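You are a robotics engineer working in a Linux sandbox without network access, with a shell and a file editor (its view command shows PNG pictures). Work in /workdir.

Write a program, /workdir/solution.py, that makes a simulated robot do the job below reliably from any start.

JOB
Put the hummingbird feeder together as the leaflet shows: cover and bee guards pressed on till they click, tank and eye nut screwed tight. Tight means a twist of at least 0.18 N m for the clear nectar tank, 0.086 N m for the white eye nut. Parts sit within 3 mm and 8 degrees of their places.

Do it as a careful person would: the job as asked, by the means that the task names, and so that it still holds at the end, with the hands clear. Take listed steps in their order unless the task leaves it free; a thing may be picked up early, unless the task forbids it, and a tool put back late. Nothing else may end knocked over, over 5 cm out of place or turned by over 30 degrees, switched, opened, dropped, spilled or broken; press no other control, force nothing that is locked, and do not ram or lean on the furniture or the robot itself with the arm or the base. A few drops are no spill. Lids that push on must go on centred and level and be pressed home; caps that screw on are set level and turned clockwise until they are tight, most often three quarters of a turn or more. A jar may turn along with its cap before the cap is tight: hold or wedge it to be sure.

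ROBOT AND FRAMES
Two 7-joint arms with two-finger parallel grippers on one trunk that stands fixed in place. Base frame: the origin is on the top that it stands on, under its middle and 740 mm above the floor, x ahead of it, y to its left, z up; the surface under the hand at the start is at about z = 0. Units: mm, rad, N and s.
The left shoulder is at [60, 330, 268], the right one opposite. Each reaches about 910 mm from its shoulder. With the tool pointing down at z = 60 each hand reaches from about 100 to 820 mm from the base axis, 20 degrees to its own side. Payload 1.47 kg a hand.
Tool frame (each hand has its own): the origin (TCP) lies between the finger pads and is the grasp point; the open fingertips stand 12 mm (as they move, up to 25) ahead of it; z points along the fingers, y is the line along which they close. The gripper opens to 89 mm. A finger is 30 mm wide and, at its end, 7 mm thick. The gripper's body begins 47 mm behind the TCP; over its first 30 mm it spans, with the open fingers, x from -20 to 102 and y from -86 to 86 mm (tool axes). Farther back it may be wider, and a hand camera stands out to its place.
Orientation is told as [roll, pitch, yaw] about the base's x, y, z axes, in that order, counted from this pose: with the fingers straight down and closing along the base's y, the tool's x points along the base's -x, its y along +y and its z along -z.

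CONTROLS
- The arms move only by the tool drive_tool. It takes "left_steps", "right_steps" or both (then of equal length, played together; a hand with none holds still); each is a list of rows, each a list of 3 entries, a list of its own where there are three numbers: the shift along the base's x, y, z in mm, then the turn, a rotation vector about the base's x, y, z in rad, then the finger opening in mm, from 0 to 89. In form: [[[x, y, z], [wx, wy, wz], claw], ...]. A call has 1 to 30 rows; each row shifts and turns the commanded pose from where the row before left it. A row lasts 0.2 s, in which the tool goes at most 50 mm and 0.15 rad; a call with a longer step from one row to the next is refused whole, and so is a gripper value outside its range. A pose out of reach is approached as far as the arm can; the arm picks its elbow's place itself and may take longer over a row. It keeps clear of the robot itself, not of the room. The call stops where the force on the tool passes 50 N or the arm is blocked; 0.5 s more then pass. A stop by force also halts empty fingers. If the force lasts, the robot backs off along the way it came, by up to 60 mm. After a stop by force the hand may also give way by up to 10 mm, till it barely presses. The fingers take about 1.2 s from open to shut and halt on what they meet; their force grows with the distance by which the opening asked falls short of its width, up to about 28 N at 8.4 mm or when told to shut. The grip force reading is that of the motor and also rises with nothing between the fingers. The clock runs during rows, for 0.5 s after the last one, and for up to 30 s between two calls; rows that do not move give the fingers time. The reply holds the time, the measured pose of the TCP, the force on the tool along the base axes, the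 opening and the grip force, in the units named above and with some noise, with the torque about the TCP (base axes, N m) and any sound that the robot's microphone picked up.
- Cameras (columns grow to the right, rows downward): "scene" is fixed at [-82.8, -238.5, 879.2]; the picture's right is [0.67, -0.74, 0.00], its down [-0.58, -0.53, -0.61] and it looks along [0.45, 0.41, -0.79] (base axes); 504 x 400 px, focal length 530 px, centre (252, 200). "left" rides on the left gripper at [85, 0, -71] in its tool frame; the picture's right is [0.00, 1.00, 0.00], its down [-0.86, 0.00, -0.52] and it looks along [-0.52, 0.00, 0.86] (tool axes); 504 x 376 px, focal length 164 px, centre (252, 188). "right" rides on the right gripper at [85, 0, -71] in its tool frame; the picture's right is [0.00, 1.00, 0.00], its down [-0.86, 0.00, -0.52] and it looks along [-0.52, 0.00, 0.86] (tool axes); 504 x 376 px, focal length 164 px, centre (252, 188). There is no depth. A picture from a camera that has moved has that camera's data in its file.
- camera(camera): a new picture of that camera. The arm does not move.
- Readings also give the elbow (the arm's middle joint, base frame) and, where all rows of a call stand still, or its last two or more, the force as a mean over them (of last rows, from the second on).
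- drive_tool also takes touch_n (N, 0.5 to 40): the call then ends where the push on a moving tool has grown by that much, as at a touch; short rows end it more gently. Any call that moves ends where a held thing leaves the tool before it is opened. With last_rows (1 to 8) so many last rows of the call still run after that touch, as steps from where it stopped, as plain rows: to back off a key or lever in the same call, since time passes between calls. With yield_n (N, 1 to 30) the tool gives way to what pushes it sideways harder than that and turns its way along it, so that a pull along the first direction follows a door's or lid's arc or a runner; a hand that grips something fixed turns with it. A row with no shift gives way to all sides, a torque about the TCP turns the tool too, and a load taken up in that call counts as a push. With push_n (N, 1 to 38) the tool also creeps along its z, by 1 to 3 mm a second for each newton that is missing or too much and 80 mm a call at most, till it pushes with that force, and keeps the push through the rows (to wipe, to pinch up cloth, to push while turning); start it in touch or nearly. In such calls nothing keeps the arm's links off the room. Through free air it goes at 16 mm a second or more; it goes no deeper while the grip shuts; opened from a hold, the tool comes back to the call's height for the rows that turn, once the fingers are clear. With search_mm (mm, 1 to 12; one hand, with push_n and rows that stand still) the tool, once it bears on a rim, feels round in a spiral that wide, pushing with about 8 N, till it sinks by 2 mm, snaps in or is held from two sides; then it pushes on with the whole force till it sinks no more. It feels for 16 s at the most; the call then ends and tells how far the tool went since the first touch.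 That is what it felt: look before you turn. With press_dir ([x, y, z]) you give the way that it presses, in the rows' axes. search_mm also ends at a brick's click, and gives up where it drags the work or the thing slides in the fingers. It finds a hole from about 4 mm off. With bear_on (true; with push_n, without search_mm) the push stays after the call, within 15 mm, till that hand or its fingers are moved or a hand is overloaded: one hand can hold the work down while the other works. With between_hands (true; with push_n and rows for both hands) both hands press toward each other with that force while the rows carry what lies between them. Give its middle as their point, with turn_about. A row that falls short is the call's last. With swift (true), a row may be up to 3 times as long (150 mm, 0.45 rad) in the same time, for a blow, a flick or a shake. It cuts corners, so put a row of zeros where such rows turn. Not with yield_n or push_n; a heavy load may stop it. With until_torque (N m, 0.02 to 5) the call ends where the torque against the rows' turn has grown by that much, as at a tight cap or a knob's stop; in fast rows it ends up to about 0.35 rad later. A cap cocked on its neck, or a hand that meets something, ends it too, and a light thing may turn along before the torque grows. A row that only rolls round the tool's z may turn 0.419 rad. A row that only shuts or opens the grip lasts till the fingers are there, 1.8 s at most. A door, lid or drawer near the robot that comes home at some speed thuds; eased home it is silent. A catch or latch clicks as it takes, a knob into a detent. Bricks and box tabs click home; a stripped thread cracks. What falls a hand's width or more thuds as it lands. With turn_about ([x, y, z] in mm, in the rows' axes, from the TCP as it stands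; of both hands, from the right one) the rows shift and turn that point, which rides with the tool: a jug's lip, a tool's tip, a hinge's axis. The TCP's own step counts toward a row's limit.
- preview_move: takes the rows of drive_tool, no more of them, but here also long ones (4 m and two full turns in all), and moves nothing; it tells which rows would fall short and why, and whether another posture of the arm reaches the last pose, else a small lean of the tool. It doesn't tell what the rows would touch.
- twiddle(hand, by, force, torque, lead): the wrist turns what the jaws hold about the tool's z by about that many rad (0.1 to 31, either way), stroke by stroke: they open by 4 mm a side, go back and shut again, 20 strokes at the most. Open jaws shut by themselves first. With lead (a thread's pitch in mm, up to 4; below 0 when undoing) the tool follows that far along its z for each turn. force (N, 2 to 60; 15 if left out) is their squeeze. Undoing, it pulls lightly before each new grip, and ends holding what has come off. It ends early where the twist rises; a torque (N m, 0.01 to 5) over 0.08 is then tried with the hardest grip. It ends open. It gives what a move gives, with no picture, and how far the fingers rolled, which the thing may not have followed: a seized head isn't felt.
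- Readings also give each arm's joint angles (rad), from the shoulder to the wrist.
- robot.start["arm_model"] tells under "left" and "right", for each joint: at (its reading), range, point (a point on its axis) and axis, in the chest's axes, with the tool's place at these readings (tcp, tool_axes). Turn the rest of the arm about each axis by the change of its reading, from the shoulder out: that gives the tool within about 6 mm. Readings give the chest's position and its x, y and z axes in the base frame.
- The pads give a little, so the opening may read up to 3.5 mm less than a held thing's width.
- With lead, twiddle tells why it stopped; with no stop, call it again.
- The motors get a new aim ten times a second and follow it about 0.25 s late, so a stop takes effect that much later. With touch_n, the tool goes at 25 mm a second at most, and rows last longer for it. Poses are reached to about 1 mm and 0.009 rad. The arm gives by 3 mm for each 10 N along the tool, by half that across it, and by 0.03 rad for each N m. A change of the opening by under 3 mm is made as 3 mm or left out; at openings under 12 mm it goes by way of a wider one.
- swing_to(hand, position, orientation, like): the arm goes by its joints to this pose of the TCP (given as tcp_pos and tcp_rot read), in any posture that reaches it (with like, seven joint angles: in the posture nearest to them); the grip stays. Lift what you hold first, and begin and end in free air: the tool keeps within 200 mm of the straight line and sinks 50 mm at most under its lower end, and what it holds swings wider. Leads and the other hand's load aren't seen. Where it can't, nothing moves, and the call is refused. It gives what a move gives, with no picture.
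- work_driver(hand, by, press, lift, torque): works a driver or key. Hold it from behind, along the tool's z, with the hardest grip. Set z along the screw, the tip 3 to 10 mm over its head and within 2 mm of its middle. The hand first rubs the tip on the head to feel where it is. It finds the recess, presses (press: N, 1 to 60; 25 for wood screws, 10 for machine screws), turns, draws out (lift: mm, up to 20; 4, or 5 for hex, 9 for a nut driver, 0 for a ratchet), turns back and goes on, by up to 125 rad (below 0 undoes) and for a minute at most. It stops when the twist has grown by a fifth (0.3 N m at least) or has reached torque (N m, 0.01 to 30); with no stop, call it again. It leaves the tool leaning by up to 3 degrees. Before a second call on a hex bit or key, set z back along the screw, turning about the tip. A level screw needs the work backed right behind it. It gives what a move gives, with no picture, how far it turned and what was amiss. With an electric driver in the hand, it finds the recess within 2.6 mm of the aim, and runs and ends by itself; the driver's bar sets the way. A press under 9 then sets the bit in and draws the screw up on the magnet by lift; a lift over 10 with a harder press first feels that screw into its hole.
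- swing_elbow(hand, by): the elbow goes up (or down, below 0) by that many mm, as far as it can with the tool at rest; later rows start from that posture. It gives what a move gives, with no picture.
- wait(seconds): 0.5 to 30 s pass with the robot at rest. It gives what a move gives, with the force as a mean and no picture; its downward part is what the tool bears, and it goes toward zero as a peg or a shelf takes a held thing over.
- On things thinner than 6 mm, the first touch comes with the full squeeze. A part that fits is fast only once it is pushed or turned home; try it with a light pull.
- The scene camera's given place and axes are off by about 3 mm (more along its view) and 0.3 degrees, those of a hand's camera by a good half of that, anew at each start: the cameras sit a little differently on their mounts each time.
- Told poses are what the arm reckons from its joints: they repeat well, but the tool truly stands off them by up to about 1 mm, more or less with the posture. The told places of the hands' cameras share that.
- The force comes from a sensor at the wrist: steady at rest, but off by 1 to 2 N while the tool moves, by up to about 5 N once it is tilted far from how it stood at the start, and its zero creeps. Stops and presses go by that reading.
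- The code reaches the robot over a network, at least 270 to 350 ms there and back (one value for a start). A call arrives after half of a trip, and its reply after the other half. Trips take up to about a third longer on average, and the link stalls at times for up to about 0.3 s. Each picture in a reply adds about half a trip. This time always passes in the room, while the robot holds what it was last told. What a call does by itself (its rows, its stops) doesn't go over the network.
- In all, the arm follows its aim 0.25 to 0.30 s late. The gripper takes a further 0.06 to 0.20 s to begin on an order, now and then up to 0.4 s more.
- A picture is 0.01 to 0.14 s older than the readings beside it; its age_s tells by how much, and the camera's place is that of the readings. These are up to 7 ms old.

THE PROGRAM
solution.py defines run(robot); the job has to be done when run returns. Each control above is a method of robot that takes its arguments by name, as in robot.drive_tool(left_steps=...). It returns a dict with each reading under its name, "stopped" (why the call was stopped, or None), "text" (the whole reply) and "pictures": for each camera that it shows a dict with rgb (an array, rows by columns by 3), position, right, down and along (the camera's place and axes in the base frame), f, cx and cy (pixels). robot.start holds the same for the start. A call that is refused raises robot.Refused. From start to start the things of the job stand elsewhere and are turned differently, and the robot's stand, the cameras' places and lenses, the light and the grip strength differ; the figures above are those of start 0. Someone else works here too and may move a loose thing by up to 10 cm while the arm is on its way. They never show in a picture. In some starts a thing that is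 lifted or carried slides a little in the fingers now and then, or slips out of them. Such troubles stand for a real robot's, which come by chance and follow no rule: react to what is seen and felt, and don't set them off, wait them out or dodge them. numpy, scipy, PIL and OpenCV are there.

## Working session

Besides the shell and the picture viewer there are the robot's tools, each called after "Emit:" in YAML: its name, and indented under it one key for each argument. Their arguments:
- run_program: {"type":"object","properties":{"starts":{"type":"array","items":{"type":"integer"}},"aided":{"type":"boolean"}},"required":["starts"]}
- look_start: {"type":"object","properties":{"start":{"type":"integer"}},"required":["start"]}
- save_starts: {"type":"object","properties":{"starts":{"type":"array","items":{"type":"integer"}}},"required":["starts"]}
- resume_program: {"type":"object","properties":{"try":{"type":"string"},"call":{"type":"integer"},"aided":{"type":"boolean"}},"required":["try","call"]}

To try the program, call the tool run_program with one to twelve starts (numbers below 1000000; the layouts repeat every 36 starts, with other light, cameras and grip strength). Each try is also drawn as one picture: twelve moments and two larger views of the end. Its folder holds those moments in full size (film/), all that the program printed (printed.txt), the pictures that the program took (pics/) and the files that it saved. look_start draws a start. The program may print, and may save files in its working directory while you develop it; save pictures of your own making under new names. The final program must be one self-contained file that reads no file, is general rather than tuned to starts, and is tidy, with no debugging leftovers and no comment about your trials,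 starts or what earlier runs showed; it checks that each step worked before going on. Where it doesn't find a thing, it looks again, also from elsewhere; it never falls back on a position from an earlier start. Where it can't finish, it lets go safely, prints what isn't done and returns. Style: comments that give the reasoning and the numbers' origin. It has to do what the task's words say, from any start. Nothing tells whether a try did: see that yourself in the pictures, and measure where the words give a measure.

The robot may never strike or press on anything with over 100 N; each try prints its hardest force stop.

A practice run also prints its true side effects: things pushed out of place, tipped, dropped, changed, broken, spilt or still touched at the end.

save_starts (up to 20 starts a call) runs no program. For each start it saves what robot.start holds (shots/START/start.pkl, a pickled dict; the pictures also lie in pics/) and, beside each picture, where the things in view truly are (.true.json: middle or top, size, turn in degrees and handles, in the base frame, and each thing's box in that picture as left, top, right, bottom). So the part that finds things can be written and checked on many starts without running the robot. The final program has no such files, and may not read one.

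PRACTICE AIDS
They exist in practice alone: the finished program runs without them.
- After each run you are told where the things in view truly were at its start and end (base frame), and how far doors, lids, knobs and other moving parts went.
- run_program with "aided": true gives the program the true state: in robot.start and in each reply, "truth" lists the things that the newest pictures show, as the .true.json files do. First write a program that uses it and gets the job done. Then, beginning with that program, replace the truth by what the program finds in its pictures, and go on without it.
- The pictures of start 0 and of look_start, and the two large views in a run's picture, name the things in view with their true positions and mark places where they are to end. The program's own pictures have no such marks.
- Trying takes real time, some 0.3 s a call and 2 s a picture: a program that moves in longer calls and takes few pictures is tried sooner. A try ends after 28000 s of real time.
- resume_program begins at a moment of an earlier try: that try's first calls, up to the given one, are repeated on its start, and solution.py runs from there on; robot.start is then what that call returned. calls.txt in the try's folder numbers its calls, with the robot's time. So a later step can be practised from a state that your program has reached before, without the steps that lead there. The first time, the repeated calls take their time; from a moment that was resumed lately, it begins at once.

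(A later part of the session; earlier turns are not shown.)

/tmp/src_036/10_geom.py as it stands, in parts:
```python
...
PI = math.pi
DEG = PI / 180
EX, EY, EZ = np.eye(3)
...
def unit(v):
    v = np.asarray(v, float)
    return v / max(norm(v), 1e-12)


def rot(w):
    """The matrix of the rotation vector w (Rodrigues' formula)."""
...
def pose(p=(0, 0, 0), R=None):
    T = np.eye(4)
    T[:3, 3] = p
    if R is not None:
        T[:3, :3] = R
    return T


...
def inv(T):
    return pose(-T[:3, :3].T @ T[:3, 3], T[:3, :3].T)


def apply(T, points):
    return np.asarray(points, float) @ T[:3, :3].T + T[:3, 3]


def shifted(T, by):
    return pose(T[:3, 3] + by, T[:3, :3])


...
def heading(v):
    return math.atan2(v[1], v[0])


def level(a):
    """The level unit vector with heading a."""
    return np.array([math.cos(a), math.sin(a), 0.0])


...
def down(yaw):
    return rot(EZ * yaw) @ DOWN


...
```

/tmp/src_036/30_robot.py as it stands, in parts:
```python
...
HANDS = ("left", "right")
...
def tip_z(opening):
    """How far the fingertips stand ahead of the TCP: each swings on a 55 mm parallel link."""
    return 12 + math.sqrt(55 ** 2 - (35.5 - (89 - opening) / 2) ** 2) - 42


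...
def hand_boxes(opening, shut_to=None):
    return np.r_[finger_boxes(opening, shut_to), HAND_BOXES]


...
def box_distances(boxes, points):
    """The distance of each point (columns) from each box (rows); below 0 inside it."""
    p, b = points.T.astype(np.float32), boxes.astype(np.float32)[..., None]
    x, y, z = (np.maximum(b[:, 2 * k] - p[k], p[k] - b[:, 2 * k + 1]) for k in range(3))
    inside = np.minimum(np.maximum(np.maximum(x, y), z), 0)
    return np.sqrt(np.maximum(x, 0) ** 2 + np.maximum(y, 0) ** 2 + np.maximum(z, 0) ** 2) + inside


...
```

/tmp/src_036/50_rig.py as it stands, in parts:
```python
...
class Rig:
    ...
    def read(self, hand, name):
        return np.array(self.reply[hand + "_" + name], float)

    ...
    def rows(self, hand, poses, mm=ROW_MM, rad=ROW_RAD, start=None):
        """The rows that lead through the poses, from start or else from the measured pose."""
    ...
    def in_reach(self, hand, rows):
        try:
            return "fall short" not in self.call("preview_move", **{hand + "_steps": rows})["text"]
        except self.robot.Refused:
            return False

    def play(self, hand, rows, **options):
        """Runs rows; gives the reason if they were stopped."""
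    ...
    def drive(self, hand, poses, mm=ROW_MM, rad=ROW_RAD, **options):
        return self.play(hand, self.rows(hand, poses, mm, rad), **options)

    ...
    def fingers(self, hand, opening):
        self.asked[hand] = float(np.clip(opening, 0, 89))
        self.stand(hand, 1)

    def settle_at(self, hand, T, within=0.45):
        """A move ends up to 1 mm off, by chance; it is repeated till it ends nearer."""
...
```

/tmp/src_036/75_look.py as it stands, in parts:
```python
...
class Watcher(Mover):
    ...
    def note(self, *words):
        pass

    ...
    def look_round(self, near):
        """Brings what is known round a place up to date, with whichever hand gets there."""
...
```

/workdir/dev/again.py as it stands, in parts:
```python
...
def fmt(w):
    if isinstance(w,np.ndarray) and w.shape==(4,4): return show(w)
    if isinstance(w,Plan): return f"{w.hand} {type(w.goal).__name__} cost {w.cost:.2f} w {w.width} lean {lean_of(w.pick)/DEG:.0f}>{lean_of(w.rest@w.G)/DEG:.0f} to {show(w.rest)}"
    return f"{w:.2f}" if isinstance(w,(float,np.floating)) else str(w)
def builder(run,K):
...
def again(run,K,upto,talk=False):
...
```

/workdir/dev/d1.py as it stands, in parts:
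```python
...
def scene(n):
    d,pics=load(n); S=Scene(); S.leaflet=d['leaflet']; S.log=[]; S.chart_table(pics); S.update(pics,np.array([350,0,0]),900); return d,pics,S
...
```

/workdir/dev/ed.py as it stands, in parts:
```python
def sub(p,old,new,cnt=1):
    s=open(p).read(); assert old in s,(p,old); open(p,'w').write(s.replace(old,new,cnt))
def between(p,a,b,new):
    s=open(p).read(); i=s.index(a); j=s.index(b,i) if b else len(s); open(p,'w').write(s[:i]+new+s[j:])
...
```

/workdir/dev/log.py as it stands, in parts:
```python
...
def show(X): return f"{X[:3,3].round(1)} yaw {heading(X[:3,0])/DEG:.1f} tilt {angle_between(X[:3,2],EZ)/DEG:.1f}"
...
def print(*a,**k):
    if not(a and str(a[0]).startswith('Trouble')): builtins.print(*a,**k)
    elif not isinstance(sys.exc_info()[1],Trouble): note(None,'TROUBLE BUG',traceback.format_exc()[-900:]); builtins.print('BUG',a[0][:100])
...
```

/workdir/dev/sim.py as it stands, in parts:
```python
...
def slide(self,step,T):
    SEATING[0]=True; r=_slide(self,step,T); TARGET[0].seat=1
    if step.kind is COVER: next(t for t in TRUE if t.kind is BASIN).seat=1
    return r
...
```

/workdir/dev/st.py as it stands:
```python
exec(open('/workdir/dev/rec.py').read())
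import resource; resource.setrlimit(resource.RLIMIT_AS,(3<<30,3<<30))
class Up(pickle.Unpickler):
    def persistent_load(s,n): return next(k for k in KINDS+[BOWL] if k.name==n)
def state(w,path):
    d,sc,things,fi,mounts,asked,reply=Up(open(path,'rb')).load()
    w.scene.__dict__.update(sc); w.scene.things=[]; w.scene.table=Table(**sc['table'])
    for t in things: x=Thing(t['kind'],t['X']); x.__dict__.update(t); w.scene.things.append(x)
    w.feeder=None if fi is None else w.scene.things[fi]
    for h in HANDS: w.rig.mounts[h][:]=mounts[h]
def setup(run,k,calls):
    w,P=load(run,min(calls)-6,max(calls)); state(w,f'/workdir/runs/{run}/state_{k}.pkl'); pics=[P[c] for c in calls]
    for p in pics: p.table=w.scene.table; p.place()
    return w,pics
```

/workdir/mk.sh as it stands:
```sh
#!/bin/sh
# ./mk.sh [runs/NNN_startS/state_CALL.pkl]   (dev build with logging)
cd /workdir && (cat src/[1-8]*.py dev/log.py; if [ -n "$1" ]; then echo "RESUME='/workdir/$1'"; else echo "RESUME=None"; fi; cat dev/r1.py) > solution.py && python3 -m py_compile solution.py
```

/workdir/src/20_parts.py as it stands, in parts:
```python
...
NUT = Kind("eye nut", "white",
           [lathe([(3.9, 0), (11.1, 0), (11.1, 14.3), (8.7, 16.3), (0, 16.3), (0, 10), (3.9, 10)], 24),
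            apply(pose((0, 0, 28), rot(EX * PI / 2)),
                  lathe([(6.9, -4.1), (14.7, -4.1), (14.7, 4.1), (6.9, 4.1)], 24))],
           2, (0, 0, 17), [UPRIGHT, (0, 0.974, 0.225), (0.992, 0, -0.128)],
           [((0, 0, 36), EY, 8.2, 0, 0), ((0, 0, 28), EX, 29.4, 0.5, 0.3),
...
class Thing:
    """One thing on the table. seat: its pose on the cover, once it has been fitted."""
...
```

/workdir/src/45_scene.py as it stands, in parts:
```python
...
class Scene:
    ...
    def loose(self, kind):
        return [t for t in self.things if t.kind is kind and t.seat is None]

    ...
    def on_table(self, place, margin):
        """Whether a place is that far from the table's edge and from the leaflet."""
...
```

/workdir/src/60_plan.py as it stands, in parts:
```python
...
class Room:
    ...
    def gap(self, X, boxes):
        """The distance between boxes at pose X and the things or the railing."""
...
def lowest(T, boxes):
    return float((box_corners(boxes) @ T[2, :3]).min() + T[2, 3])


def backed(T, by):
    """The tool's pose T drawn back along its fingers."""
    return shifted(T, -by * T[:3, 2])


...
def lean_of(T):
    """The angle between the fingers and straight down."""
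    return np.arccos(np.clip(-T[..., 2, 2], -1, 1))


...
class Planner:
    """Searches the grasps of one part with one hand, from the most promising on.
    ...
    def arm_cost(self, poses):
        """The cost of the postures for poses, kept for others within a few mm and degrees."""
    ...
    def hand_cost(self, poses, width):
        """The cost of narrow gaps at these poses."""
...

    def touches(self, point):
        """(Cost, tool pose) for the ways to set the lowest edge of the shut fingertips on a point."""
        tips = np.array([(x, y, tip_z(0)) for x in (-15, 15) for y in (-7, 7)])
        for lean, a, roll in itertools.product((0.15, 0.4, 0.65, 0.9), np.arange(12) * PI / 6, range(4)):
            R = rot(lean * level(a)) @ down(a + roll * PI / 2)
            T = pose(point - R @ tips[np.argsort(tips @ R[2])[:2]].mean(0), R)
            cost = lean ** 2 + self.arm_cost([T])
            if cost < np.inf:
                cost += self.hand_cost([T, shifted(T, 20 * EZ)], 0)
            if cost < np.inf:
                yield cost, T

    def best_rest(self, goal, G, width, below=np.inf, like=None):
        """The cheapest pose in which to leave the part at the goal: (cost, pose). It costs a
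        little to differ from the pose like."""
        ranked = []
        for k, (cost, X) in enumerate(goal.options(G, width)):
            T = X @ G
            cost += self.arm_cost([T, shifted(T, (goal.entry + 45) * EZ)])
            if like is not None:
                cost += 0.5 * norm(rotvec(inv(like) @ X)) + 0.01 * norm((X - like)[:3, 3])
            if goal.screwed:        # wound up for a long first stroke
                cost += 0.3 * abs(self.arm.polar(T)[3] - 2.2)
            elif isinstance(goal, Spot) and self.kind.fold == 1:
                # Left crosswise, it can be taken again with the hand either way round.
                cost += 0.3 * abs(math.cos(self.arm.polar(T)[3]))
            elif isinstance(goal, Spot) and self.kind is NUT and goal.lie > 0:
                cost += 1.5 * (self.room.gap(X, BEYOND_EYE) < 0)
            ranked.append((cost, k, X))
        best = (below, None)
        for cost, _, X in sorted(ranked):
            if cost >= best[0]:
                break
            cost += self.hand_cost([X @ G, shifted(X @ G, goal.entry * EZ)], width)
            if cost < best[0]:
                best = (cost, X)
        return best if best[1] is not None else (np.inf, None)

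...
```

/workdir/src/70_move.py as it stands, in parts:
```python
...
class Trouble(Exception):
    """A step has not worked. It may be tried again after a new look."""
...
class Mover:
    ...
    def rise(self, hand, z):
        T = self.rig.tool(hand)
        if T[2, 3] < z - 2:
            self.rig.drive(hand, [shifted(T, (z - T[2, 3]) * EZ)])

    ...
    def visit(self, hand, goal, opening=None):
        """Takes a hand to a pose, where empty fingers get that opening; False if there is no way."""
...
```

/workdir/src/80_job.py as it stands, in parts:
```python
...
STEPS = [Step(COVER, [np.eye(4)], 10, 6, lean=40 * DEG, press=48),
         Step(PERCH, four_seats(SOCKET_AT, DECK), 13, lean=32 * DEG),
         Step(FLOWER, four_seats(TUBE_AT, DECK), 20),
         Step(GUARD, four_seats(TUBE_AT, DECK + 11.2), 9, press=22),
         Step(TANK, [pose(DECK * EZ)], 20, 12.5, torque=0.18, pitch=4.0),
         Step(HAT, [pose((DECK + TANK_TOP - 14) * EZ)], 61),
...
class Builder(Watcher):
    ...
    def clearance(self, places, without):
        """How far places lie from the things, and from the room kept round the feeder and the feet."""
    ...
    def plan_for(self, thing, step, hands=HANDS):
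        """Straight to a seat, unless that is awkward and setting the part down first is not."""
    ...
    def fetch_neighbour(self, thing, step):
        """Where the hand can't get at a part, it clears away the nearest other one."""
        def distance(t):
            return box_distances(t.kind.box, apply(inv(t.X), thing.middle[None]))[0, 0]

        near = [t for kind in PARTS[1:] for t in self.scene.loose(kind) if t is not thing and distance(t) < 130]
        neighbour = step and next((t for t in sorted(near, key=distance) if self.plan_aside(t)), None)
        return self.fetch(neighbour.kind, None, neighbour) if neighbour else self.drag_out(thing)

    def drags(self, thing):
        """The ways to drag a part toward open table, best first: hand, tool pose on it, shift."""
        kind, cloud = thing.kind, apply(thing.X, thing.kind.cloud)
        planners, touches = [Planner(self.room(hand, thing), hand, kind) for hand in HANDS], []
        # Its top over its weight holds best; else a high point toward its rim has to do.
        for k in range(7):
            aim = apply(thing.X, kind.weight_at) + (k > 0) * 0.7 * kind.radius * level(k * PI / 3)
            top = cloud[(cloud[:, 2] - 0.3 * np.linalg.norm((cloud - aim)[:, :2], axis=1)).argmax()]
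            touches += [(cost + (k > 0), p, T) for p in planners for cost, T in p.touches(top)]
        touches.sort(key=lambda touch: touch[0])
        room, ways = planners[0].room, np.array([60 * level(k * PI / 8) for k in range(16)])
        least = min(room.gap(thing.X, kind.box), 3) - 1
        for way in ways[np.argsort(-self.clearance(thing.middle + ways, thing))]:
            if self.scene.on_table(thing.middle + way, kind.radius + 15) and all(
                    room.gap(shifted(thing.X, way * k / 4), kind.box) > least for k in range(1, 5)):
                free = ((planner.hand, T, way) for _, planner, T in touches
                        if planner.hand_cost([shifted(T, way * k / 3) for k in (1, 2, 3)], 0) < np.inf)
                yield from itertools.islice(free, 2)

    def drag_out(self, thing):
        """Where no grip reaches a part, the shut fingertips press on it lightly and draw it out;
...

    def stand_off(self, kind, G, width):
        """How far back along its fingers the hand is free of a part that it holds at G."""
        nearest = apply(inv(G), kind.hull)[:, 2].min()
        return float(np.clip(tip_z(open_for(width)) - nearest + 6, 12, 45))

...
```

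View /workdir/v/b.png

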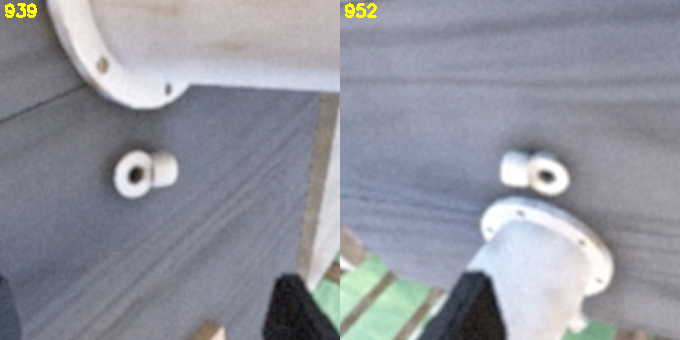

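View /workdir/v/a.png

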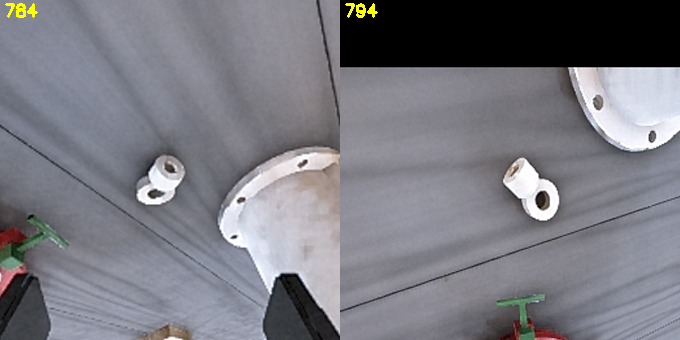

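```bash
cd /workdir; cat dev/ed.py; cat dev/again.py; sed -n 1,75p src/10_geom.py; grep -n "def " src/10_geom.py
```

```text
def sub(p,old,new,cnt=1):
    s=open(p).read(); assert old in s,(p,old); open(p,'w').write(s.replace(old,new,cnt))
def between(p,a,b,new):
    s=open(p).read(); i=s.index(a); j=s.index(b,i) if b else len(s); open(p,'w').write(s[:i]+new+s[j:])
G,PA,RO,V,SC,RI,P,M,L,J=('/workdir/src/'+n+'.py' for n in '10_geom 20_parts 30_robot 40_vision 45_scene 50_rig 60_plan 70_move 75_look 80_job'.split())
# b=again(run,K,upto): feeds the recorded replies from state K through the present code; stops before call upto+1, at a mismatch, or at the first Trouble after `upto`
exec(open('/workdir/dev/st.py').read())
class Halt(BaseException): pass
def fmt(w):
    if isinstance(w,np.ndarray) and w.shape==(4,4): return show(w)
    if isinstance(w,Plan): return f"{w.hand} {type(w.goal).__name__} cost {w.cost:.2f} w {w.width} lean {lean_of(w.pick)/DEG:.0f}>{lean_of(w.rest@w.G)/DEG:.0f} to {show(w.rest)}"
    return f"{w:.2f}" if isinstance(w,(float,np.floating)) else str(w)
def builder(run,K):
    f=open(f'/workdir/runs/{run}/record.pkl','rb')
    class Robot:
        class Refused(Exception): pass
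        start=unpack(pickle.load(f)); n=K; upto=K; halt=None
        def __getattr__(s,name):
            def g(**k):
                if s.n>=s.upto: raise Halt('end')
                c,r=pickle.load(f); s.n+=1
                if c!=name: raise Halt(f'mismatch at {s.n}: {name} vs {c}')
                if isinstance(r,str): raise s.Refused(r)
                return unpack(r)
            return g
    for _ in range(K): pickle.load(f)
    b=Builder(Robot()); d,sc,things,fi,mounts,asked,reply=Up(open(f'/workdir/runs/{run}/state_{K}.pkl','rb')).load()
    b.__dict__.update(d); state(b,f'/workdir/runs/{run}/state_{K}.pkl'); b.rig.asked=asked; b.rig.reply.update(reply)
    return b
def again(run,K,upto,talk=False):
    b=builder(run,K); R=b.rig.robot; R.upto=upto
    Watcher.note=(lambda s,*w:print('#',R.n,*map(fmt,w))) if talk else (lambda s,*w:None)
    call=Rig.call
    def c(self,control,**k):
        r=call(self,control,**k)
        if R.n>=upto: raise Halt('end')
        return r
    Rig.call=c
    try:
        attempt(b.advance,b.next_step()); b.build()
    except Halt as e: print('halt',R.n,e)
    finally: Rig.call=call
    return b
import copy
import itertools
import math
import re

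import cv2
import numpy as np
from scipy.spatial import ConvexHull, cKDTree
from scipy.spatial.transform import Rotation

# ======================================================================================
# Geometry. A pose is a 4 x 4 matrix; lengths are in mm and angles in rad.
# ======================================================================================

PI = math.pi
DEG = PI / 180
EX, EY, EZ = np.eye(3)
DOWN = np.diag([-1.0, 1.0, -1.0])       # the tool's axes at roll = pitch = yaw = 0


def norm(v):
    return float(np.linalg.norm(v))


def unit(v):
    v = np.asarray(v, float)
    return v / max(norm(v), 1e-12)


def rot(w):
    """The matrix of the rotation vector w (Rodrigues' formula)."""
    x, y, z = (float(c) for c in w)
    a = math.sqrt(x * x + y * y + z * z)
    if a < 1e-12:
        return np.eye(3)
    k = np.array([[0, -z, y], [z, 0, -x], [-y, x, 0]]) / a
    return np.eye(3) + math.sin(a) * k + (1 - math.cos(a)) * k @ k


def rotvec(R):
    return Rotation.from_matrix(R[:3, :3]).as_rotvec()


def pose(p=(0, 0, 0), R=None):
    T = np.eye(4)
    T[:3, 3] = p
    if R is not None:
        T[:3, :3] = R
    return T


def spin(axis, angle):
    return pose(R=rot(np.asarray(axis, float) * angle))


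def inv(T):
    return pose(-T[:3, :3].T @ T[:3, 3], T[:3, :3].T)


def apply(T, points):
    return np.asarray(points, float) @ T[:3, :3].T + T[:3, 3]


def shifted(T, by):
    return pose(T[:3, 3] + by, T[:3, :3])


def turned(T, w, about):
    """T turned by the rotation vector w about a point."""
    R = rot(w)
    return pose(about + R @ (T[:3, 3] - about), R @ T[:3, :3])


def angle_between(a, b):
    return math.acos(max(-1.0, min(1.0, float(np.dot(unit(a), unit(b))))))
21:def norm(v):
25:def unit(v):
30:def rot(w):
40:def rotvec(R):
44:def pose(p=(0, 0, 0), R=None):
52:def spin(axis, angle):
56:def inv(T):
60:def apply(T, points):
64:def shifted(T, by):
68:def turned(T, w, about):
74:def angle_between(a, b):
78:def align(a, b):
86:def wrap(a):
90:def heading(v):
94:def level(a):
99:def upright(X, z):
104:def down(yaw):
110:def lathe(profile, corners):
118:def prism(outline, z0, z1):
126:def rectangle(x0, x1, y0, y1):
130:def box(x0, x1, y0, y1, z0, z1):
134:def square_lathe(profile):
143:    def __init__(self, solids):
165:    def cloud(self, spacing):
177:    def depth(self, eye, rays):
```

```bash
cd /workdir; cat src/75_look.py src/90_run.py dev/log.py dev/r1.py
```

```text
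# ======================================================================================
# Looking
# ======================================================================================

# Azimuth from the shoulder (degrees, toward the arm's own side), radius and outward lean. The
# upright views cover the table up to the arm's foot, the leaning ones all that it can reach.
SURVEY = ((55, 380, 0), (55, 540, 0.5), (5, 540, 0.5), (5, 380, 0), (-45, 380, 0), (-45, 540, 0.5))
LUGS = COVER.fine[np.linalg.norm(COVER.fine[:, :2], axis=1) > 68]


class Watcher(Mover):
    """Takes the hand cameras to where they see what is needed."""

    def __init__(self, robot):
        super().__init__(robot)
        self.feeder = None          # the covered basin, once the cover is on
        self.calibrated = set()
        self.tries = 0              # since the last part was fitted; each looks from another side

    def picture(self, hand):
        picture = self.rig.picture(hand)
        picture.table = self.scene.table
        load = self.state(hand)[1]
        if load is not None:
            picture.own.append((load.kind.mesh, picture.tool @ inv(load.G)))
        return picture

    def follow_load(self, pictures):
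        """Sees whether the part has slid or pivoted between the pads, and follows it if so."""
        load, kind = self.load, self.load.kind
        views, X = [p.in_hand() for p in pictures[-2:]], inv(load.G)
        stays = fit(kind, X, views, (0.3, 0.3, 0.5, 0.01, 0.01, 0.01), (1.5,))[1]
        Y, found = fit(kind, X, views, (2, 0.3, 5, 0.01, 0.15, 0.02), (8, 5, 3, 2, 1.5))
        # Along the line of sight the fit is unsure, so only what moves in the picture counts.
        moved = np.linalg.norm(views[0].project(apply(Y, kind.cloud)) - views[0].project(apply(X, kind.cloud)), axis=1).mean()
        self.note("held", kind.name, apply(Y, kind.middle) - apply(X, kind.middle),
                  rotvec(Y @ inv(X)) / DEG, "moved", moved, "found", stays, found)
        load.astray = max(stays, found) < 0.3       # a held part shows half its outline or more
        if moved > 3 and found > max(0.5, stays + 0.2):
            self.note("SLIP")
            load.G, load.slid = inv(Y), True
            for picture in pictures:
                picture.own[1] = (kind.mesh, picture.tool @ Y)

    def note(self, *words):
        pass

    def find_leaflet(self):
        rig, shots = self.rig, self.rig.robot.start["pictures"]
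        pictures = [rig.picture(hand, shots[hand]) for hand in HANDS]
        self.scene.leaflet = find_leaflet(pictures + [Picture(shots["scene"], rig.shapes())])

    def survey(self, turn=0.0):
        """Looks the whole table over with both hands, then closer wherever a patch is in doubt."""
        scene, pictures = self.scene, []
        for hand in HANDS:
            arm = self.rig.arms[hand]
            for azimuth, radius, lean in SURVEY:
                for z, less in itertools.product((300, HIGH), (0, 70, 140)):
                    T = arm.pose_at(arm.side * azimuth * DEG + turn, radius - less, z, 0, 0, -lean)
                    if self.can_look_from(self.room(hand), hand, T):
                        if self.visit(hand, T, 89.0):
                            pictures.append(self.picture(hand))
                        break
        if scene.leaflet is None:
            scene.leaflet = find_leaflet(pictures)
        scene.chart_table(pictures)
        scene.update(pictures, TABLE_MIDDLE, 900)
        for colour, near in list(scene.hints):
            if any(kind.colour == colour for kind in scene.missing()):
                self.look_round(near)

    def viewpoints(self, hand, near, clear, like, others):
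        """Pairs of tool poses from which the camera sees a place from two sides, the TCP at least
        `clear` away from it. The first is nearly over it. The second has it between the fingers,
        if possible with the tool turned like the pose given."""
        room, arm, load = self.room(hand), self.rig.arms[hand], self.state(hand)[1]
        clouds = [apply(t.X, t.kind.cloud) for t in others if t.middle[2] > near[2] + 15]

        def serves(T):
            eye = apply(T, CAMERA)
            if not (all(segment_distances(eye, near, cloud).min() > 3 for cloud in clouds)
                    and self.can_look_from(room, hand, T)):
                return False
            balls = np.r_[room.fixed, with_cables(arm.balls(arm.posture(T)))[LINK_OF < 4]]
            return (segment_distances(eye, near, balls[:, :3]) > balls[:, 3] + 5).all()

        leans = [(0, 0)] + [size * level(a * PI / 4)[1::-1] for size in (-0.4, -0.8)
                            for a in (0, 4, 1, -1, 2, -2, 3, -3)]
        turns = [arm.pose_at(heading(near - arm.shoulder), 0, 0, roll, *lean)[:3, :3]
                 for lean in leans for roll in np.roll((0, 1.5, -1.5, 2.6, -2.6), 1 - self.tries)]
        ways = [] if like is None else [(more, like[:3, :3]) for more in (0, 25, 60)]
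        for more, R in ways + list(itertools.product((0, 60, 130, 230), turns)):
            T = backed(pose(near, R), clear + more)
            flat = rot(align(R[:, 2], -EZ)) @ R
            offsets = [(-85, 0), (-60, 60), (-60, -60), (0, 75), (0, -75)]
            if load is not None and load.kind.radius > 35:     # a wide load hides what is under it
                T, offsets = shifted(T, flat @ (-95, 0, 0)), [(0, 70), (0, -70)]
            if serves(T):
                yield from itertools.islice(((U, T) for U in (shifted(T, flat @ (x, y, 0)) for x, y in offsets)
                                             if serves(U)), 1)

    def look(self, hand, near, size, clear, like=None, past=()):
        """Two or more close pictures that show a place of that size; past: things that may hide it."""
        pictures, others = [], [t for t in self.scene.things if t not in past]
        for pair in itertools.islice(self.viewpoints(hand, near, clear, like, others), 6):
            pictures += [self.picture(hand) for T in pair if self.visit(hand, T, 89.0)]
            if len(self.scene.views(near + 0.5 * size * PROBES, pictures, others)) > 1:
                if self.state(hand)[1] is not None:
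                    self.follow_load(pictures)
                return pictures
        raise Trouble(f"the {hand} hand can't get a view")

    def look_round(self, near):
        """Brings what is known round a place up to date, with whichever hand gets there."""
        clear = 240 if TANK in self.scene.missing() else 130      # it may stand there, 175 mm tall
        near = near * (1, 1, 0) + 10 * EZ
        past = [t for t in self.scene.things if norm((t.middle - near)[:2]) < t.kind.radius + 15]
        for hand in sorted(HANDS, key=lambda h: abs(norm(near - self.rig.arms[h].shoulder) - 520)):
            try:
                self.scene.update(self.look(hand, near, 20, clear, past=past), near, 220)
                return
            except Trouble:
                continue

    def inspect(self, hand, thing, like=None):
        """Measures a loose thing from close by; forgets it if it is no longer there."""
        top = apply(thing.X, thing.kind.hull)[:, 2].max()
        clear = max(top - thing.middle[2] + 55, 1.3 * thing.kind.radius)
        pictures = self.look(hand, thing.middle, thing.kind.radius, clear, like, [thing])
        self.scene.update(pictures, thing.middle, 180, thing)

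    def calibrate(self, hand, thing):
        """A camera sits up to 3 mm off its told place. That error turns with the hand while the
        basin stays, so pictures from all round it tell the two apart."""
        arm, pictures = self.rig.arms[hand], []
        near = thing.middle
        top = max(apply(t.X, t.kind.hull)[:, 2].max() for t in self.feeder_parts() + [thing])
        for roll, back in ((-2.4, 0), (-1.2, 75), (0, 0), (1.2, 75), (2.4, 0)):
            for z in top + np.array([80, 130, 200]):
                T = pose((near[0], near[1], z), arm.pose_at(heading(near - arm.shoulder), 0, 0, roll)[:3, :3])
                T = T @ pose((-back, 0, 0))
                if self.room(hand).allows(T, 89):
                    if self.visit(hand, T, 89.0):
                        pictures.append(self.picture(hand))
                    break
        others = [t for t in self.scene.things if t is not thing]
        mount, X = self.rig.mounts[hand], upright(thing.X, COVER_SEAT * (thing.kind is BOWL))
        for reaches in ((8, 6, 4), (3, 2, 1.5)):
            X, found = fit(thing.kind, X, pictures, (5, 5, 0.3, 0.002, 0.002, 0.1), reaches, None, others, mount)
        self.note("mount", hand, mount * (1, 1, 1, 1000, 1000, 1000), found, len(pictures), X)
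        if len(pictures) < 3 or found < 0.6:
            mount[:] = 0
            raise Trouble(f"the {hand} camera could not be calibrated")
        self.calibrated.add(hand)

    def feeder_parts(self):
        return [t for t in self.scene.things if t.seat is not None or t is self.feeder]

    def set_feeder(self, X):
        self.feeder.X = X
        for thing in self.scene.things:
            if thing.seat is not None:
                thing.X = X @ thing.seat

    def landmark(self):
        """The part by which the feeder is found: the cover, till the hat hides it."""
        return next((t for t in self.feeder_parts() if t.kind is HAT), self.feeder)

    def turn_of_feeder(self, X, pictures, loose):
        """The turn from pose X at which its lugs, perches and flowers lie best on their colours.
        Its edges show no more than about 3 degrees of turn."""
        angles = np.arange(-45, 45) * DEG
        marks = [(COVER, LUGS)] + [(t.kind, apply(t.seat, t.kind.fine))
                                   for t in self.feeder_parts() if t.kind in (PERCH, FLOWER)]
        scores = -0.1 * np.abs(angles)       # where nothing shows, it hasn't turned
        for kind, points in marks:
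            places = apply(X, points @ about_z(-angles))
            for picture, usable in self.scene.masks(kind, places[45].mean(0), pictures, loose):
                scores += sample(picture.share(kind.colour) * usable, picture.project(places)).mean(1)
        return angles[scores.argmax()]

    def fit_feeder(self, X, pictures):
        """Fits the cover's pose, beginning at X. Gives the share of outline found, and the pose."""
        parts, mark = self.feeder_parts(), self.landmark()
        loose = [t for t in self.scene.things if t not in parts]

        def fitted(X):
            if mark is self.feeder:
                seated = [Thing(t.kind, X @ t.seat) for t in parts if t is not mark]
                Y, found = fit(BOWL, X, pictures, (4, 4, 1, 0.003, 0.003, 0.1), others=loose + seated)
                return found, upright(Y, COVER_SEAT)
            # What matters under the hat is the stem, which the hat's hub is round.
            Y, found = fit(HAT, X @ mark.seat, pictures, (4, 4, 2, 0.03, 0.03, 0.001), others=loose)
            return found, shifted(X, apply(Y - X @ mark.seat, (0, 0, 30)) * (1, 1, 0))

        found, X = fitted(X)
        turn = self.turn_of_feeder(X, pictures, loose)
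        again = fitted(X @ spin(EZ, turn)) if abs(turn) > 1.5 * DEG else (found, X)
        self.note("feeder", mark.kind.name, X, found, "turn", turn / DEG, *again)
        return again if again[0] > found - 0.02 else (found, X)

    def measure_feeder(self, pictures):
        """Finds the feeder again, since pushing drags and turns it. Gives whether it was found."""
        scene, mark = self.scene, self.landmark()
        found, X = self.fit_feeder(self.feeder.X, pictures)
        if found < 0.8:
            loose = [t for t in scene.things if t not in self.feeder_parts()]
            masks = scene.masks(mark.kind, mark.middle, pictures, loose)
            Y = match(mark.kind, [mark.X], mark.middle, 120, masks)[0][1]
            afar = self.fit_feeder(Y @ inv(mark.X) @ self.feeder.X, pictures)
            found, X = max((found, X), afar, key=lambda pair: pair[0])
        if found > 0.5:
            self.set_feeder(X)
        return found > 0.5

    def check_perches(self, pictures):
        """A perch only stands in its socket; one that has been knocked out is to be fitted again.
        Seated ones overlap their colour by 0.6 and more, or by 0.3 in one view past the hat."""
        scene = self.scene
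        for perch in [t for t in self.feeder_parts() if t.kind is PERCH]:
            others = [t for t in scene.things if t is not perch]
            views = scene.views(apply(perch.X, PERCH.hull), pictures, others)
            if len(views) > (self.landmark().kind is HAT) and scene.overlap(perch, views, 3) < 0.2:
                self.note("PERCH GONE", perch.X)
                scene.things.remove(perch)
                self.lost = perch.middle


def run(robot):
    builder = Builder(robot)
    builder.build()
    undone = builder.undone()
    print("Not done: " + "; ".join(undone) + "." if undone else "The feeder is put together.")


import time, pickle, traceback
np.set_printoptions(precision=2,suppress=True,linewidth=170)
def swivel(arm,q):
    e,w=(T[:3,3] for T in arm.frames(q)[3:5]); d=unit(w-arm.shoulder); up=unit(EZ-d*d[2]); v=e-arm.shoulder; v=v-d*(v@d)
    return math.atan2(v@np.cross(d,up),v@up)
LOG=open('log.txt','w'); NOTES=open('notes.txt','w'); NC=[0]; T0=time.time(); REC=open('record.pkl','wb')
def pack(r):
    r=dict(r); r['pictures']={k:dict(v,rgb=cv2.imencode('.png',np.asarray(v['rgb']))[1]) for k,v in (r.get('pictures') or {}).items()}; return r
_call=Rig.call
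def call(self,control,**k):
    t=time.time()
    if NC[0]==0: pickle.dump(pack(self.robot.start),REC)
    try: raw=getattr(self.robot,control)(**k)
    except self.robot.Refused as e:
        NC[0]+=1; pickle.dump((control,str(e)),REC); print(NC[0],control,'REFUSED',e,file=LOG); raise
    pickle.dump((control,pack(raw)),REC); REC.flush()
    class Once:
        def __getattr__(s,n): return lambda **k: raw
    robot,self.robot=self.robot,Once()
    try: r=_call(self,control,**k)
    finally: self.robot=robot
    NC[0]+=1
    hs=[h for h in HANDS if h+'_steps' in k or k.get('hand')==h or k.get('camera')==h] or [h for h in HANDS if self.asked[h]<89][:1]
    for h in hs:
        extra=[l.replace('the force on the tool changed by as much as was asked','touch').split('; the commanded')[0][:200] for l in r['text'].split('\n') if not any(w in l for w in('tcp_','contact_force','ft_torque','opening:','finger_force','joint angles','_elbow','chest','clock','mean force','joints allow'))]
        opts={a:b for a,b in k.items() if not a.endswith('_steps') and a not in('hand','camera','press_dir')}
        if control in('camera','preview_move'): print(NC[0],control[:3],h[0],[e for e in extra if e not in('taken','every row is in reach')] or '',file=LOG)
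        else: print(NC[0],control[:3],h[0],len(k.get(h+'_steps',[])),opts or '','p',r[h+'_tcp_pos'],'r',np.array(r[h+'_tcp_rot']),'F',r[h+'_contact_force'],'Tz',r[h+'_ft_torque'][2],'op',r[h+'_opening'],'sw',round(swivel(self.arms[h],r[h+'_joint angles'])/DEG),'q7',r[h+'_joint angles'][6],extra or '',file=LOG)
    LOG.flush(); return r
Rig.call=call
def show(X): return f"{X[:3,3].round(1)} yaw {heading(X[:3,0])/DEG:.1f} tilt {angle_between(X[:3,2],EZ)/DEG:.1f}"
def fmt(w):
    if isinstance(w,np.ndarray) and w.shape==(4,4): return show(w)
    if isinstance(w,Plan): return f"{w.hand} {type(w.goal).__name__} cost {w.cost:.2f} w {w.width} lean {lean_of(w.pick)/DEG:.0f}>{lean_of(w.rest@w.G)/DEG:.0f} to {w.rest[:3,3].round()}"
    if isinstance(w,(float,np.floating)): return f"{w:.2f}"
    return str(w)
def note(self,*words):
    for f in (NOTES,LOG): print(f'#{NC[0]} {time.time()-T0:.0f}s',*map(fmt,words),file=f); f.flush()
Watcher.note=note
def spy(cls,name,after):
    f=getattr(cls,name)
    def g(self,*a,**k):
        r=f(self,*a,**k); after(self,r,*a); return r
    setattr(cls,name,g)
spy(Watcher,'survey',lambda s,r,*a:note(s,'survey',[k.name for k in s.scene.missing()],' '.join(f"{t.kind.name.split()[-1][:3]}{t.kind.lie_of(t.X)[0]}:{t.rating:.2f}" for t in s.scene.things if t.kind is not BOWL)))
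spy(Watcher,'inspect',lambda s,r,h,t,*a:note(s,'inspect',t.kind.name,t in s.scene.things,t.X,getattr(t,'marks',''),len(s.scene.things)))
_T=Trouble.__init__
def _ti(self,*a): _T(self,*a); note(None,'TROUBLE',*a)
Trouble.__init__=_ti

PICS=[]
spy(Rig,'picture',lambda s,r,*a:(PICS.append(r),setattr(r,'call',NC[0]),len(PICS)>24 and PICS.pop(0)))
class Pk(pickle.Pickler):
    def persistent_id(s,o): return o.name if isinstance(o,Kind) else None
class Up(pickle.Unpickler):
    def persistent_load(s,n): return next(k for k in KINDS+[BOWL] if k.name==n)
def save_state(b):
    def T(t): return None if t is None else dict(t.__dict__)
    d={k:v for k,v in b.__dict__.items() if k not in('rig','scene','feeder','load')}
    Pk(open(f'state_{NC[0]}.pkl','wb')).dump((d,{k:(v.__dict__ if k=='table' else v) for k,v in b.scene.__dict__.items() if k not in('things','log')},[T(t) for t in b.scene.things],
        None if b.feeder is None else b.scene.things.index(b.feeder),b.rig.mounts,b.rig.asked,b.rig.reply|{'pictures':{}}))
def load_state(b,path):
    d,sc,things,fi,mounts,asked,reply=Up(open(path,'rb')).load()
    b.__dict__.update(d); b.scene.__dict__.update(sc); b.scene.things=[]; b.scene.table=Table(**sc['table'])
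    for t in things: x=Thing(t['kind'],t['X']); x.__dict__.update(t); b.scene.things.append(x)
    b.feeder=None if fi is None else b.scene.things[fi]; b.rig.mounts,b.rig.asked=mounts,asked; b.rig.reply.update(reply)
_adv=Builder.advance
def adv(self,step):
    try: save_state(self)
    except Exception: traceback.print_exc(file=LOG)
    note(self,'=====',step.kind.name,'try',self.tries); return _adv(self,step)
Builder.advance=adv
import builtins
def print(*a,**k):
    if not(a and str(a[0]).startswith('Trouble')): builtins.print(*a,**k)
    elif not isinstance(sys.exc_info()[1],Trouble): note(None,'TROUBLE BUG',traceback.format_exc()[-900:]); builtins.print('BUG',a[0][:100])
import sys; B_=[]
def run(robot):
    if RESUME:
        start=pickle.load(open(RESUME.rsplit('/',1)[0]+'/record.pkl','rb'))
        robot.start.update({k:v for k,v in start.items() if k not in robot.start})
    b=Builder(robot); B_.append(b)
    try:
        if RESUME: load_state(b,RESUME); b.tries-=1
        b.build()
        note(b,'END',b.undone()); print('END',b.undone())
    except Exception: traceback.print_exc(file=LOG); LOG.flush(); print(traceback.format_exc()[-600:])
```

```bash
cd /workdir; rm -rf /tmp/src_037; cp -r src /tmp/src_037; cat > /tmp/e.py <<'EOF'
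exec(open('dev/ed.py').read())
between(P,'    def touches(self, point):','    def best_rest(', '''    def pushes(self, X, way):
        """(Cost, tool pose) for the ways to stand the shut fingertips behind the part at X, 3 mm
        over the table and with a flat side toward it, and to push it that way."""
        ahead, boxes, cloud = unit(way), hand_boxes(0), apply(X, self.kind.cloud)
        leans = itertools.product((0, 0.3, -0.3, 0.6, -0.6, 0.9, -0.9), (0, 0.3, -0.3))
        for (aside, along), k in itertools.product(leans, range(4)):
            R = rot(aside * ahead) @ rot(along * np.cross(EZ, ahead)) @ down(heading(way) + k * PI / 2)
            T = backed(pose(apply(X, self.kind.weight_at), R), tip_z(0) - 6)
            T[2, 3] += 3 - lowest(T, boxes)
            while box_distances(boxes, apply(inv(T), cloud)).min() < 4:
                T = shifted(T, -2 * ahead)
            poses = [shifted(T, 30 * EZ)] + [shifted(T, way * n / 3) for n in range(4)]
            cost = aside ** 2 + 2 * along ** 2 + self.arm_cost(poses[::2])
            if cost < np.inf:
                cost += self.hand_cost(poses, 0)
            if cost < np.inf:
                yield cost, T

''')
between(J,'    def drags(self, thing):','    def stand_off(', '''    def pushes(self, thing):
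        """The ways to push a part toward open table, best first: hand, tool pose behind it, shift."""
        planners = [Planner(self.room(hand, thing), hand, thing.kind) for hand in HANDS]
        room, ways = planners[0].room, np.array([75 * level(k * PI / 12) for k in range(24)])
        least = min(room.gap(thing.X, thing.kind.box), 3) - 1
        for way in ways[np.argsort(-self.clearance(thing.middle + ways, thing))]:
            if self.scene.on_table(thing.middle + way, thing.kind.radius + 15) and all(
                    room.gap(shifted(thing.X, way * k / 5), thing.kind.box) > least for k in range(1, 6)):
                found = [(cost, p.hand, T) for p in planners for cost, T in p.pushes(thing.X, way)]
                for _, hand, T in sorted(found, key=lambda push: push[0])[:2]:
                    yield hand, T, way

    def push_out(self, thing):
        """Where no grip reaches a part, the shut fingers slide it out to where one does."""
        rig = self.rig
        for hand, T, way in itertools.islice(self.pushes(thing), 8):
            rig.fingers(hand, 0)
            above = shifted(T, 30 * EZ)
            if self.visit(hand, above) and rig.in_reach(hand, rig.rows(hand, [T, shifted(T, way)])):
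                rig.settle_at(hand, above, 1.0)
                if not rig.drive(hand, [T], mm=4, touch_n=4):
                    rig.drive(hand, [shifted(T, way)], mm=4, touch_n=5)
                    rig.play(hand, rig.slide(hand, -5 * unit(way), 1))
                self.rise(hand, above[2, 3])
                self.note("PUSH", thing.kind.name, hand, T, way)
                thing.range = np.inf
                return self.look_round(thing.middle + 0.7 * way)
        raise Trouble(f"there is no way to take the {thing.kind.name}")

''')
sub(J,'self.drag_out(thing)','self.push_out(thing)')
EOF
python3 /tmp/e.py; ./mk.sh; cat > /tmp/t.py <<'EOF'
exec(open('/workdir/dev/again.py').read())
import time
for run,K in (('037_start34',928),('037_start8',776)):
    b=builder(run,K); t=b.scene.loose(NUT)[0]; print(run,show(t.X),t.middle, 'feeder',b.feeder.middle)
    t0=time.time()
    for hand,T,way in itertools.islice(b.pushes(t),6):
        print(hand,show(T),'lean',round(lean_of(T)/DEG),'z',T[:3,2],'way',way,round(time.time()-t0,1))
        Y=shifted(t.X,way*0.8); tt=Thing(NUT,Y); i=b.scene.things.index(t); b.scene.things[i]=tt
        t1=time.time(); print('    then',fmt(b.plan_for(tt,STEPS[-1]))); b.scene.things[i]=t; t0+=time.time()-t1
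EOF
python3 /tmp/t.py
```

```text
037_start34 [164.7 312.9  14.2] yaw 163 tilt 103 [158.6  292.99   9.21] feeder [337.54 -72.11  23.5 ]
right [173.5 325.7  30.4] yaw -180 tilt 126 lean 54 z [-0.75  0.3  -0.59] way [ -0. -75.   0.] 5.7
    then left Spot cost 4.70 w 29.4 lean 36>58 to [600.9 263.4   1.8] yaw 165 tilt 9
right [149.8 259.   31.5] yaw -30 tilt 146 lean 34 z [-0.49  0.28 -0.83] way [37.5  64.95  0.  ] 6.5
    then left Spot cost 11.65 w 22.2 lean 32>32 to [398.  169.6  14.1] yaw 60 tilt 103
left [149.8 259.   31.5] yaw -30 tilt 146 lean 34 z [-0.49  0.28 -0.83] way [37.5  64.95  0.  ] 6.5
    then left Spot cost 11.65 w 22.2 lean 32>32 to [398.  169.6  14.1] yaw 60 tilt 103
left [178.6 327.3  31.5] yaw -15 tilt 146 lean 34 z [-0.55  0.15 -0.83] way [-19.41 -72.44   0.  ] 7.1
    then left Spot cost 4.78 w 29.4 lean 36>58 to [600.9 263.4   1.8] yaw 165 tilt 9
right [178.6 327.3  31.5] yaw -15 tilt 146 lean 34 z [-0.55  0.15 -0.83] way [-19.41 -72.44   0.  ] 7.1
    then left Spot cost 4.78 w 29.4 lean 36>58 to [600.9 263.4   1.8] yaw 165 tilt 9
left [160.  257.7  31.5] yaw -15 tilt 146 lean 34 z [-0.55  0.15 -0.83] way [19.41 72.44  0.  ] 7.8
    then left Spot cost 11.81 w 22.2 lean 32>32 to [398.  169.6  14.1] yaw 60 tilt 103
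037_start8 [112.5 204.9  14.1] yaw -58 tilt 103 [130.1  215.95   9.24] feeder [309.42 149.16  23.5 ]
left [ 91.4 218.1  30.4] yaw 60 tilt 126 lean 54 z [ 0.12  0.8  -0.59] way [ 64.95 -37.5    0.  ] 3.0
    then right Spot cost 10.46 w 22.2 lean 9>9 to [ 390.4 -178.    14.1] yaw 30 tilt 103
left [ 89.  213.   31.5] yaw -105 tilt 146 lean 34 z [ 0.15  0.55 -0.83] way [ 72.44 -19.41   0.  ] 3.8
    then right Spot cost 10.77 w 22.2 lean 9>9 to [ 390.4 -178.    14.1] yaw -150 tilt 103
left [ 92.4 212.6  32.3] yaw -105 tilt 142 lean 38 z [-0.15  0.6  -0.79] way [ 72.44 -19.41   0.  ] 3.8
    then right Spot cost 10.77 w 22.2 lean 9>9 to [ 390.4 -178.    14.1] yaw -150 tilt 103
left [ 90.5 203.4  31.5] yaw -90 tilt 146 lean 34 z [ 0.    0.56 -0.83] way [75.  0.  0.] 4.6
    then right Spot cost 11.46 w 22.2 lean 24>24 to [ 420.8 -260.    14.1] yaw 90 tilt 103
left [ 87.1 203.8  32.3] yaw -90 tilt 142 lean 38 z [ 0.3   0.54 -0.79] way [75.  0.  0.] 4.6
    then right Spot cost 11.46 w 22.2 lean 24>24 to [ 420.8 -260.    14.1] yaw 90 tilt 103
right [140.4 245.8  31.5] yaw -15 tilt 156 lean 24 z [-0.2   0.36 -0.91] way [-19.41 -72.44   0.  ] 5.4
    then right Spot cost 10.31 w 22.2 lean 2>2 to [ 385.3 -245.3   14.1] yaw -135 tilt 103
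```

```bash
cd /workdir; ./mk.sh runs/037_start34/state_928.pkl; ls runs | tail -12; head -3 runs/037_start34/calls.txt
```

```text
036_start24
036_start30
036_start31
036_start32
036_start34
036_start35
037_start2
037_start32
037_start34
037_start35
037_start4
037_start8
1 1.9 s drive_tool
2 3.7 s drive_tool
3 4.8 s drive_tool
```

Emit:
resume_program:
  try: "037_start34"
  call: 928

```text
start 34: the program ran to its end; ended at 2201 s after 288 calls; force stops 0; side effects: none; picture: runs/038_start34/film.png
truly, at the start (base frame, mm): feeder basin middle [345.0, -72.0, 12.0], turned 96.0 degrees; green perch middle [378.0, 57.0, 8.0], turned 20.0 degrees; green perch middle [459.0, -35.0, 8.0], turned 132.0 degrees; white feeder flower middle [217.0, -76.0, 6.0], turned -12.0 degrees; green perch middle [349.0, -273.0, 8.0], turned -31.0 degrees; white feeder flower middle [409.0, -518.0, 6.0], turned 119.0 degrees; green perch middle [440.0, -414.0, 8.0], turned -42.0 degrees; white feeder flower middle [436.0, -204.0, 6.0], turned -92.0 degrees; red rain hat middle [384.0, 168.0, 15.0], turned -11.0 degrees; green ant moat middle [238.0, 299.0, 11.0], turned 120.0 degrees; feeder cover middle [162.0, 105.0, 16.0], turned -79.0 degrees; yellow bee guard middle [513.0, -329.0, 8.0], turned 42.0 degrees; yellow bee guard middle [330.0, -196.0, 8.0], turned 103.0 degrees; yellow bee guard middle [163.0, -241.0, 8.0], turned -23.0 degrees; yellow bee guard middle [456.0, -261.0, 8.0], turned 8.0 degrees; clear nectar tank middle [569.0, 309.0, 27.0], turned 178.0 degrees
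truly, at the end (base frame, mm): green perch middle [339.0, 17.0, 29.0], turned 88.0 degrees; white feeder flower middle [333.0, -120.0, 34.0], turned -92.0 degrees; green perch middle [425.0, -76.0, 29.0], turned -2.0 degrees; white feeder flower middle [288.0, -72.0, 34.0], turned -111.0 degrees; green perch middle [245.0, -69.0, 29.0], turned 178.0 degrees; white feeder flower middle [337.0, -26.0, 34.0], turned 86.0 degrees; green perch middle [332.0, -163.0, 29.0], turned -92.0 degrees; red rain hat middle [335.0, -73.0, 151.0], turned -59.0 degrees; green ant moat middle [336.0, -73.0, 177.0], turned 45.0 degrees; feeder cover middle [335.0, -73.0, 32.0], turned 178.0 degrees; yellow bee guard middle [289.0, -71.0, 47.0], turned -15.0 degrees; white eye nut middle [335.0, -73.0, 209.0], turned -18.0 degrees
END []
```

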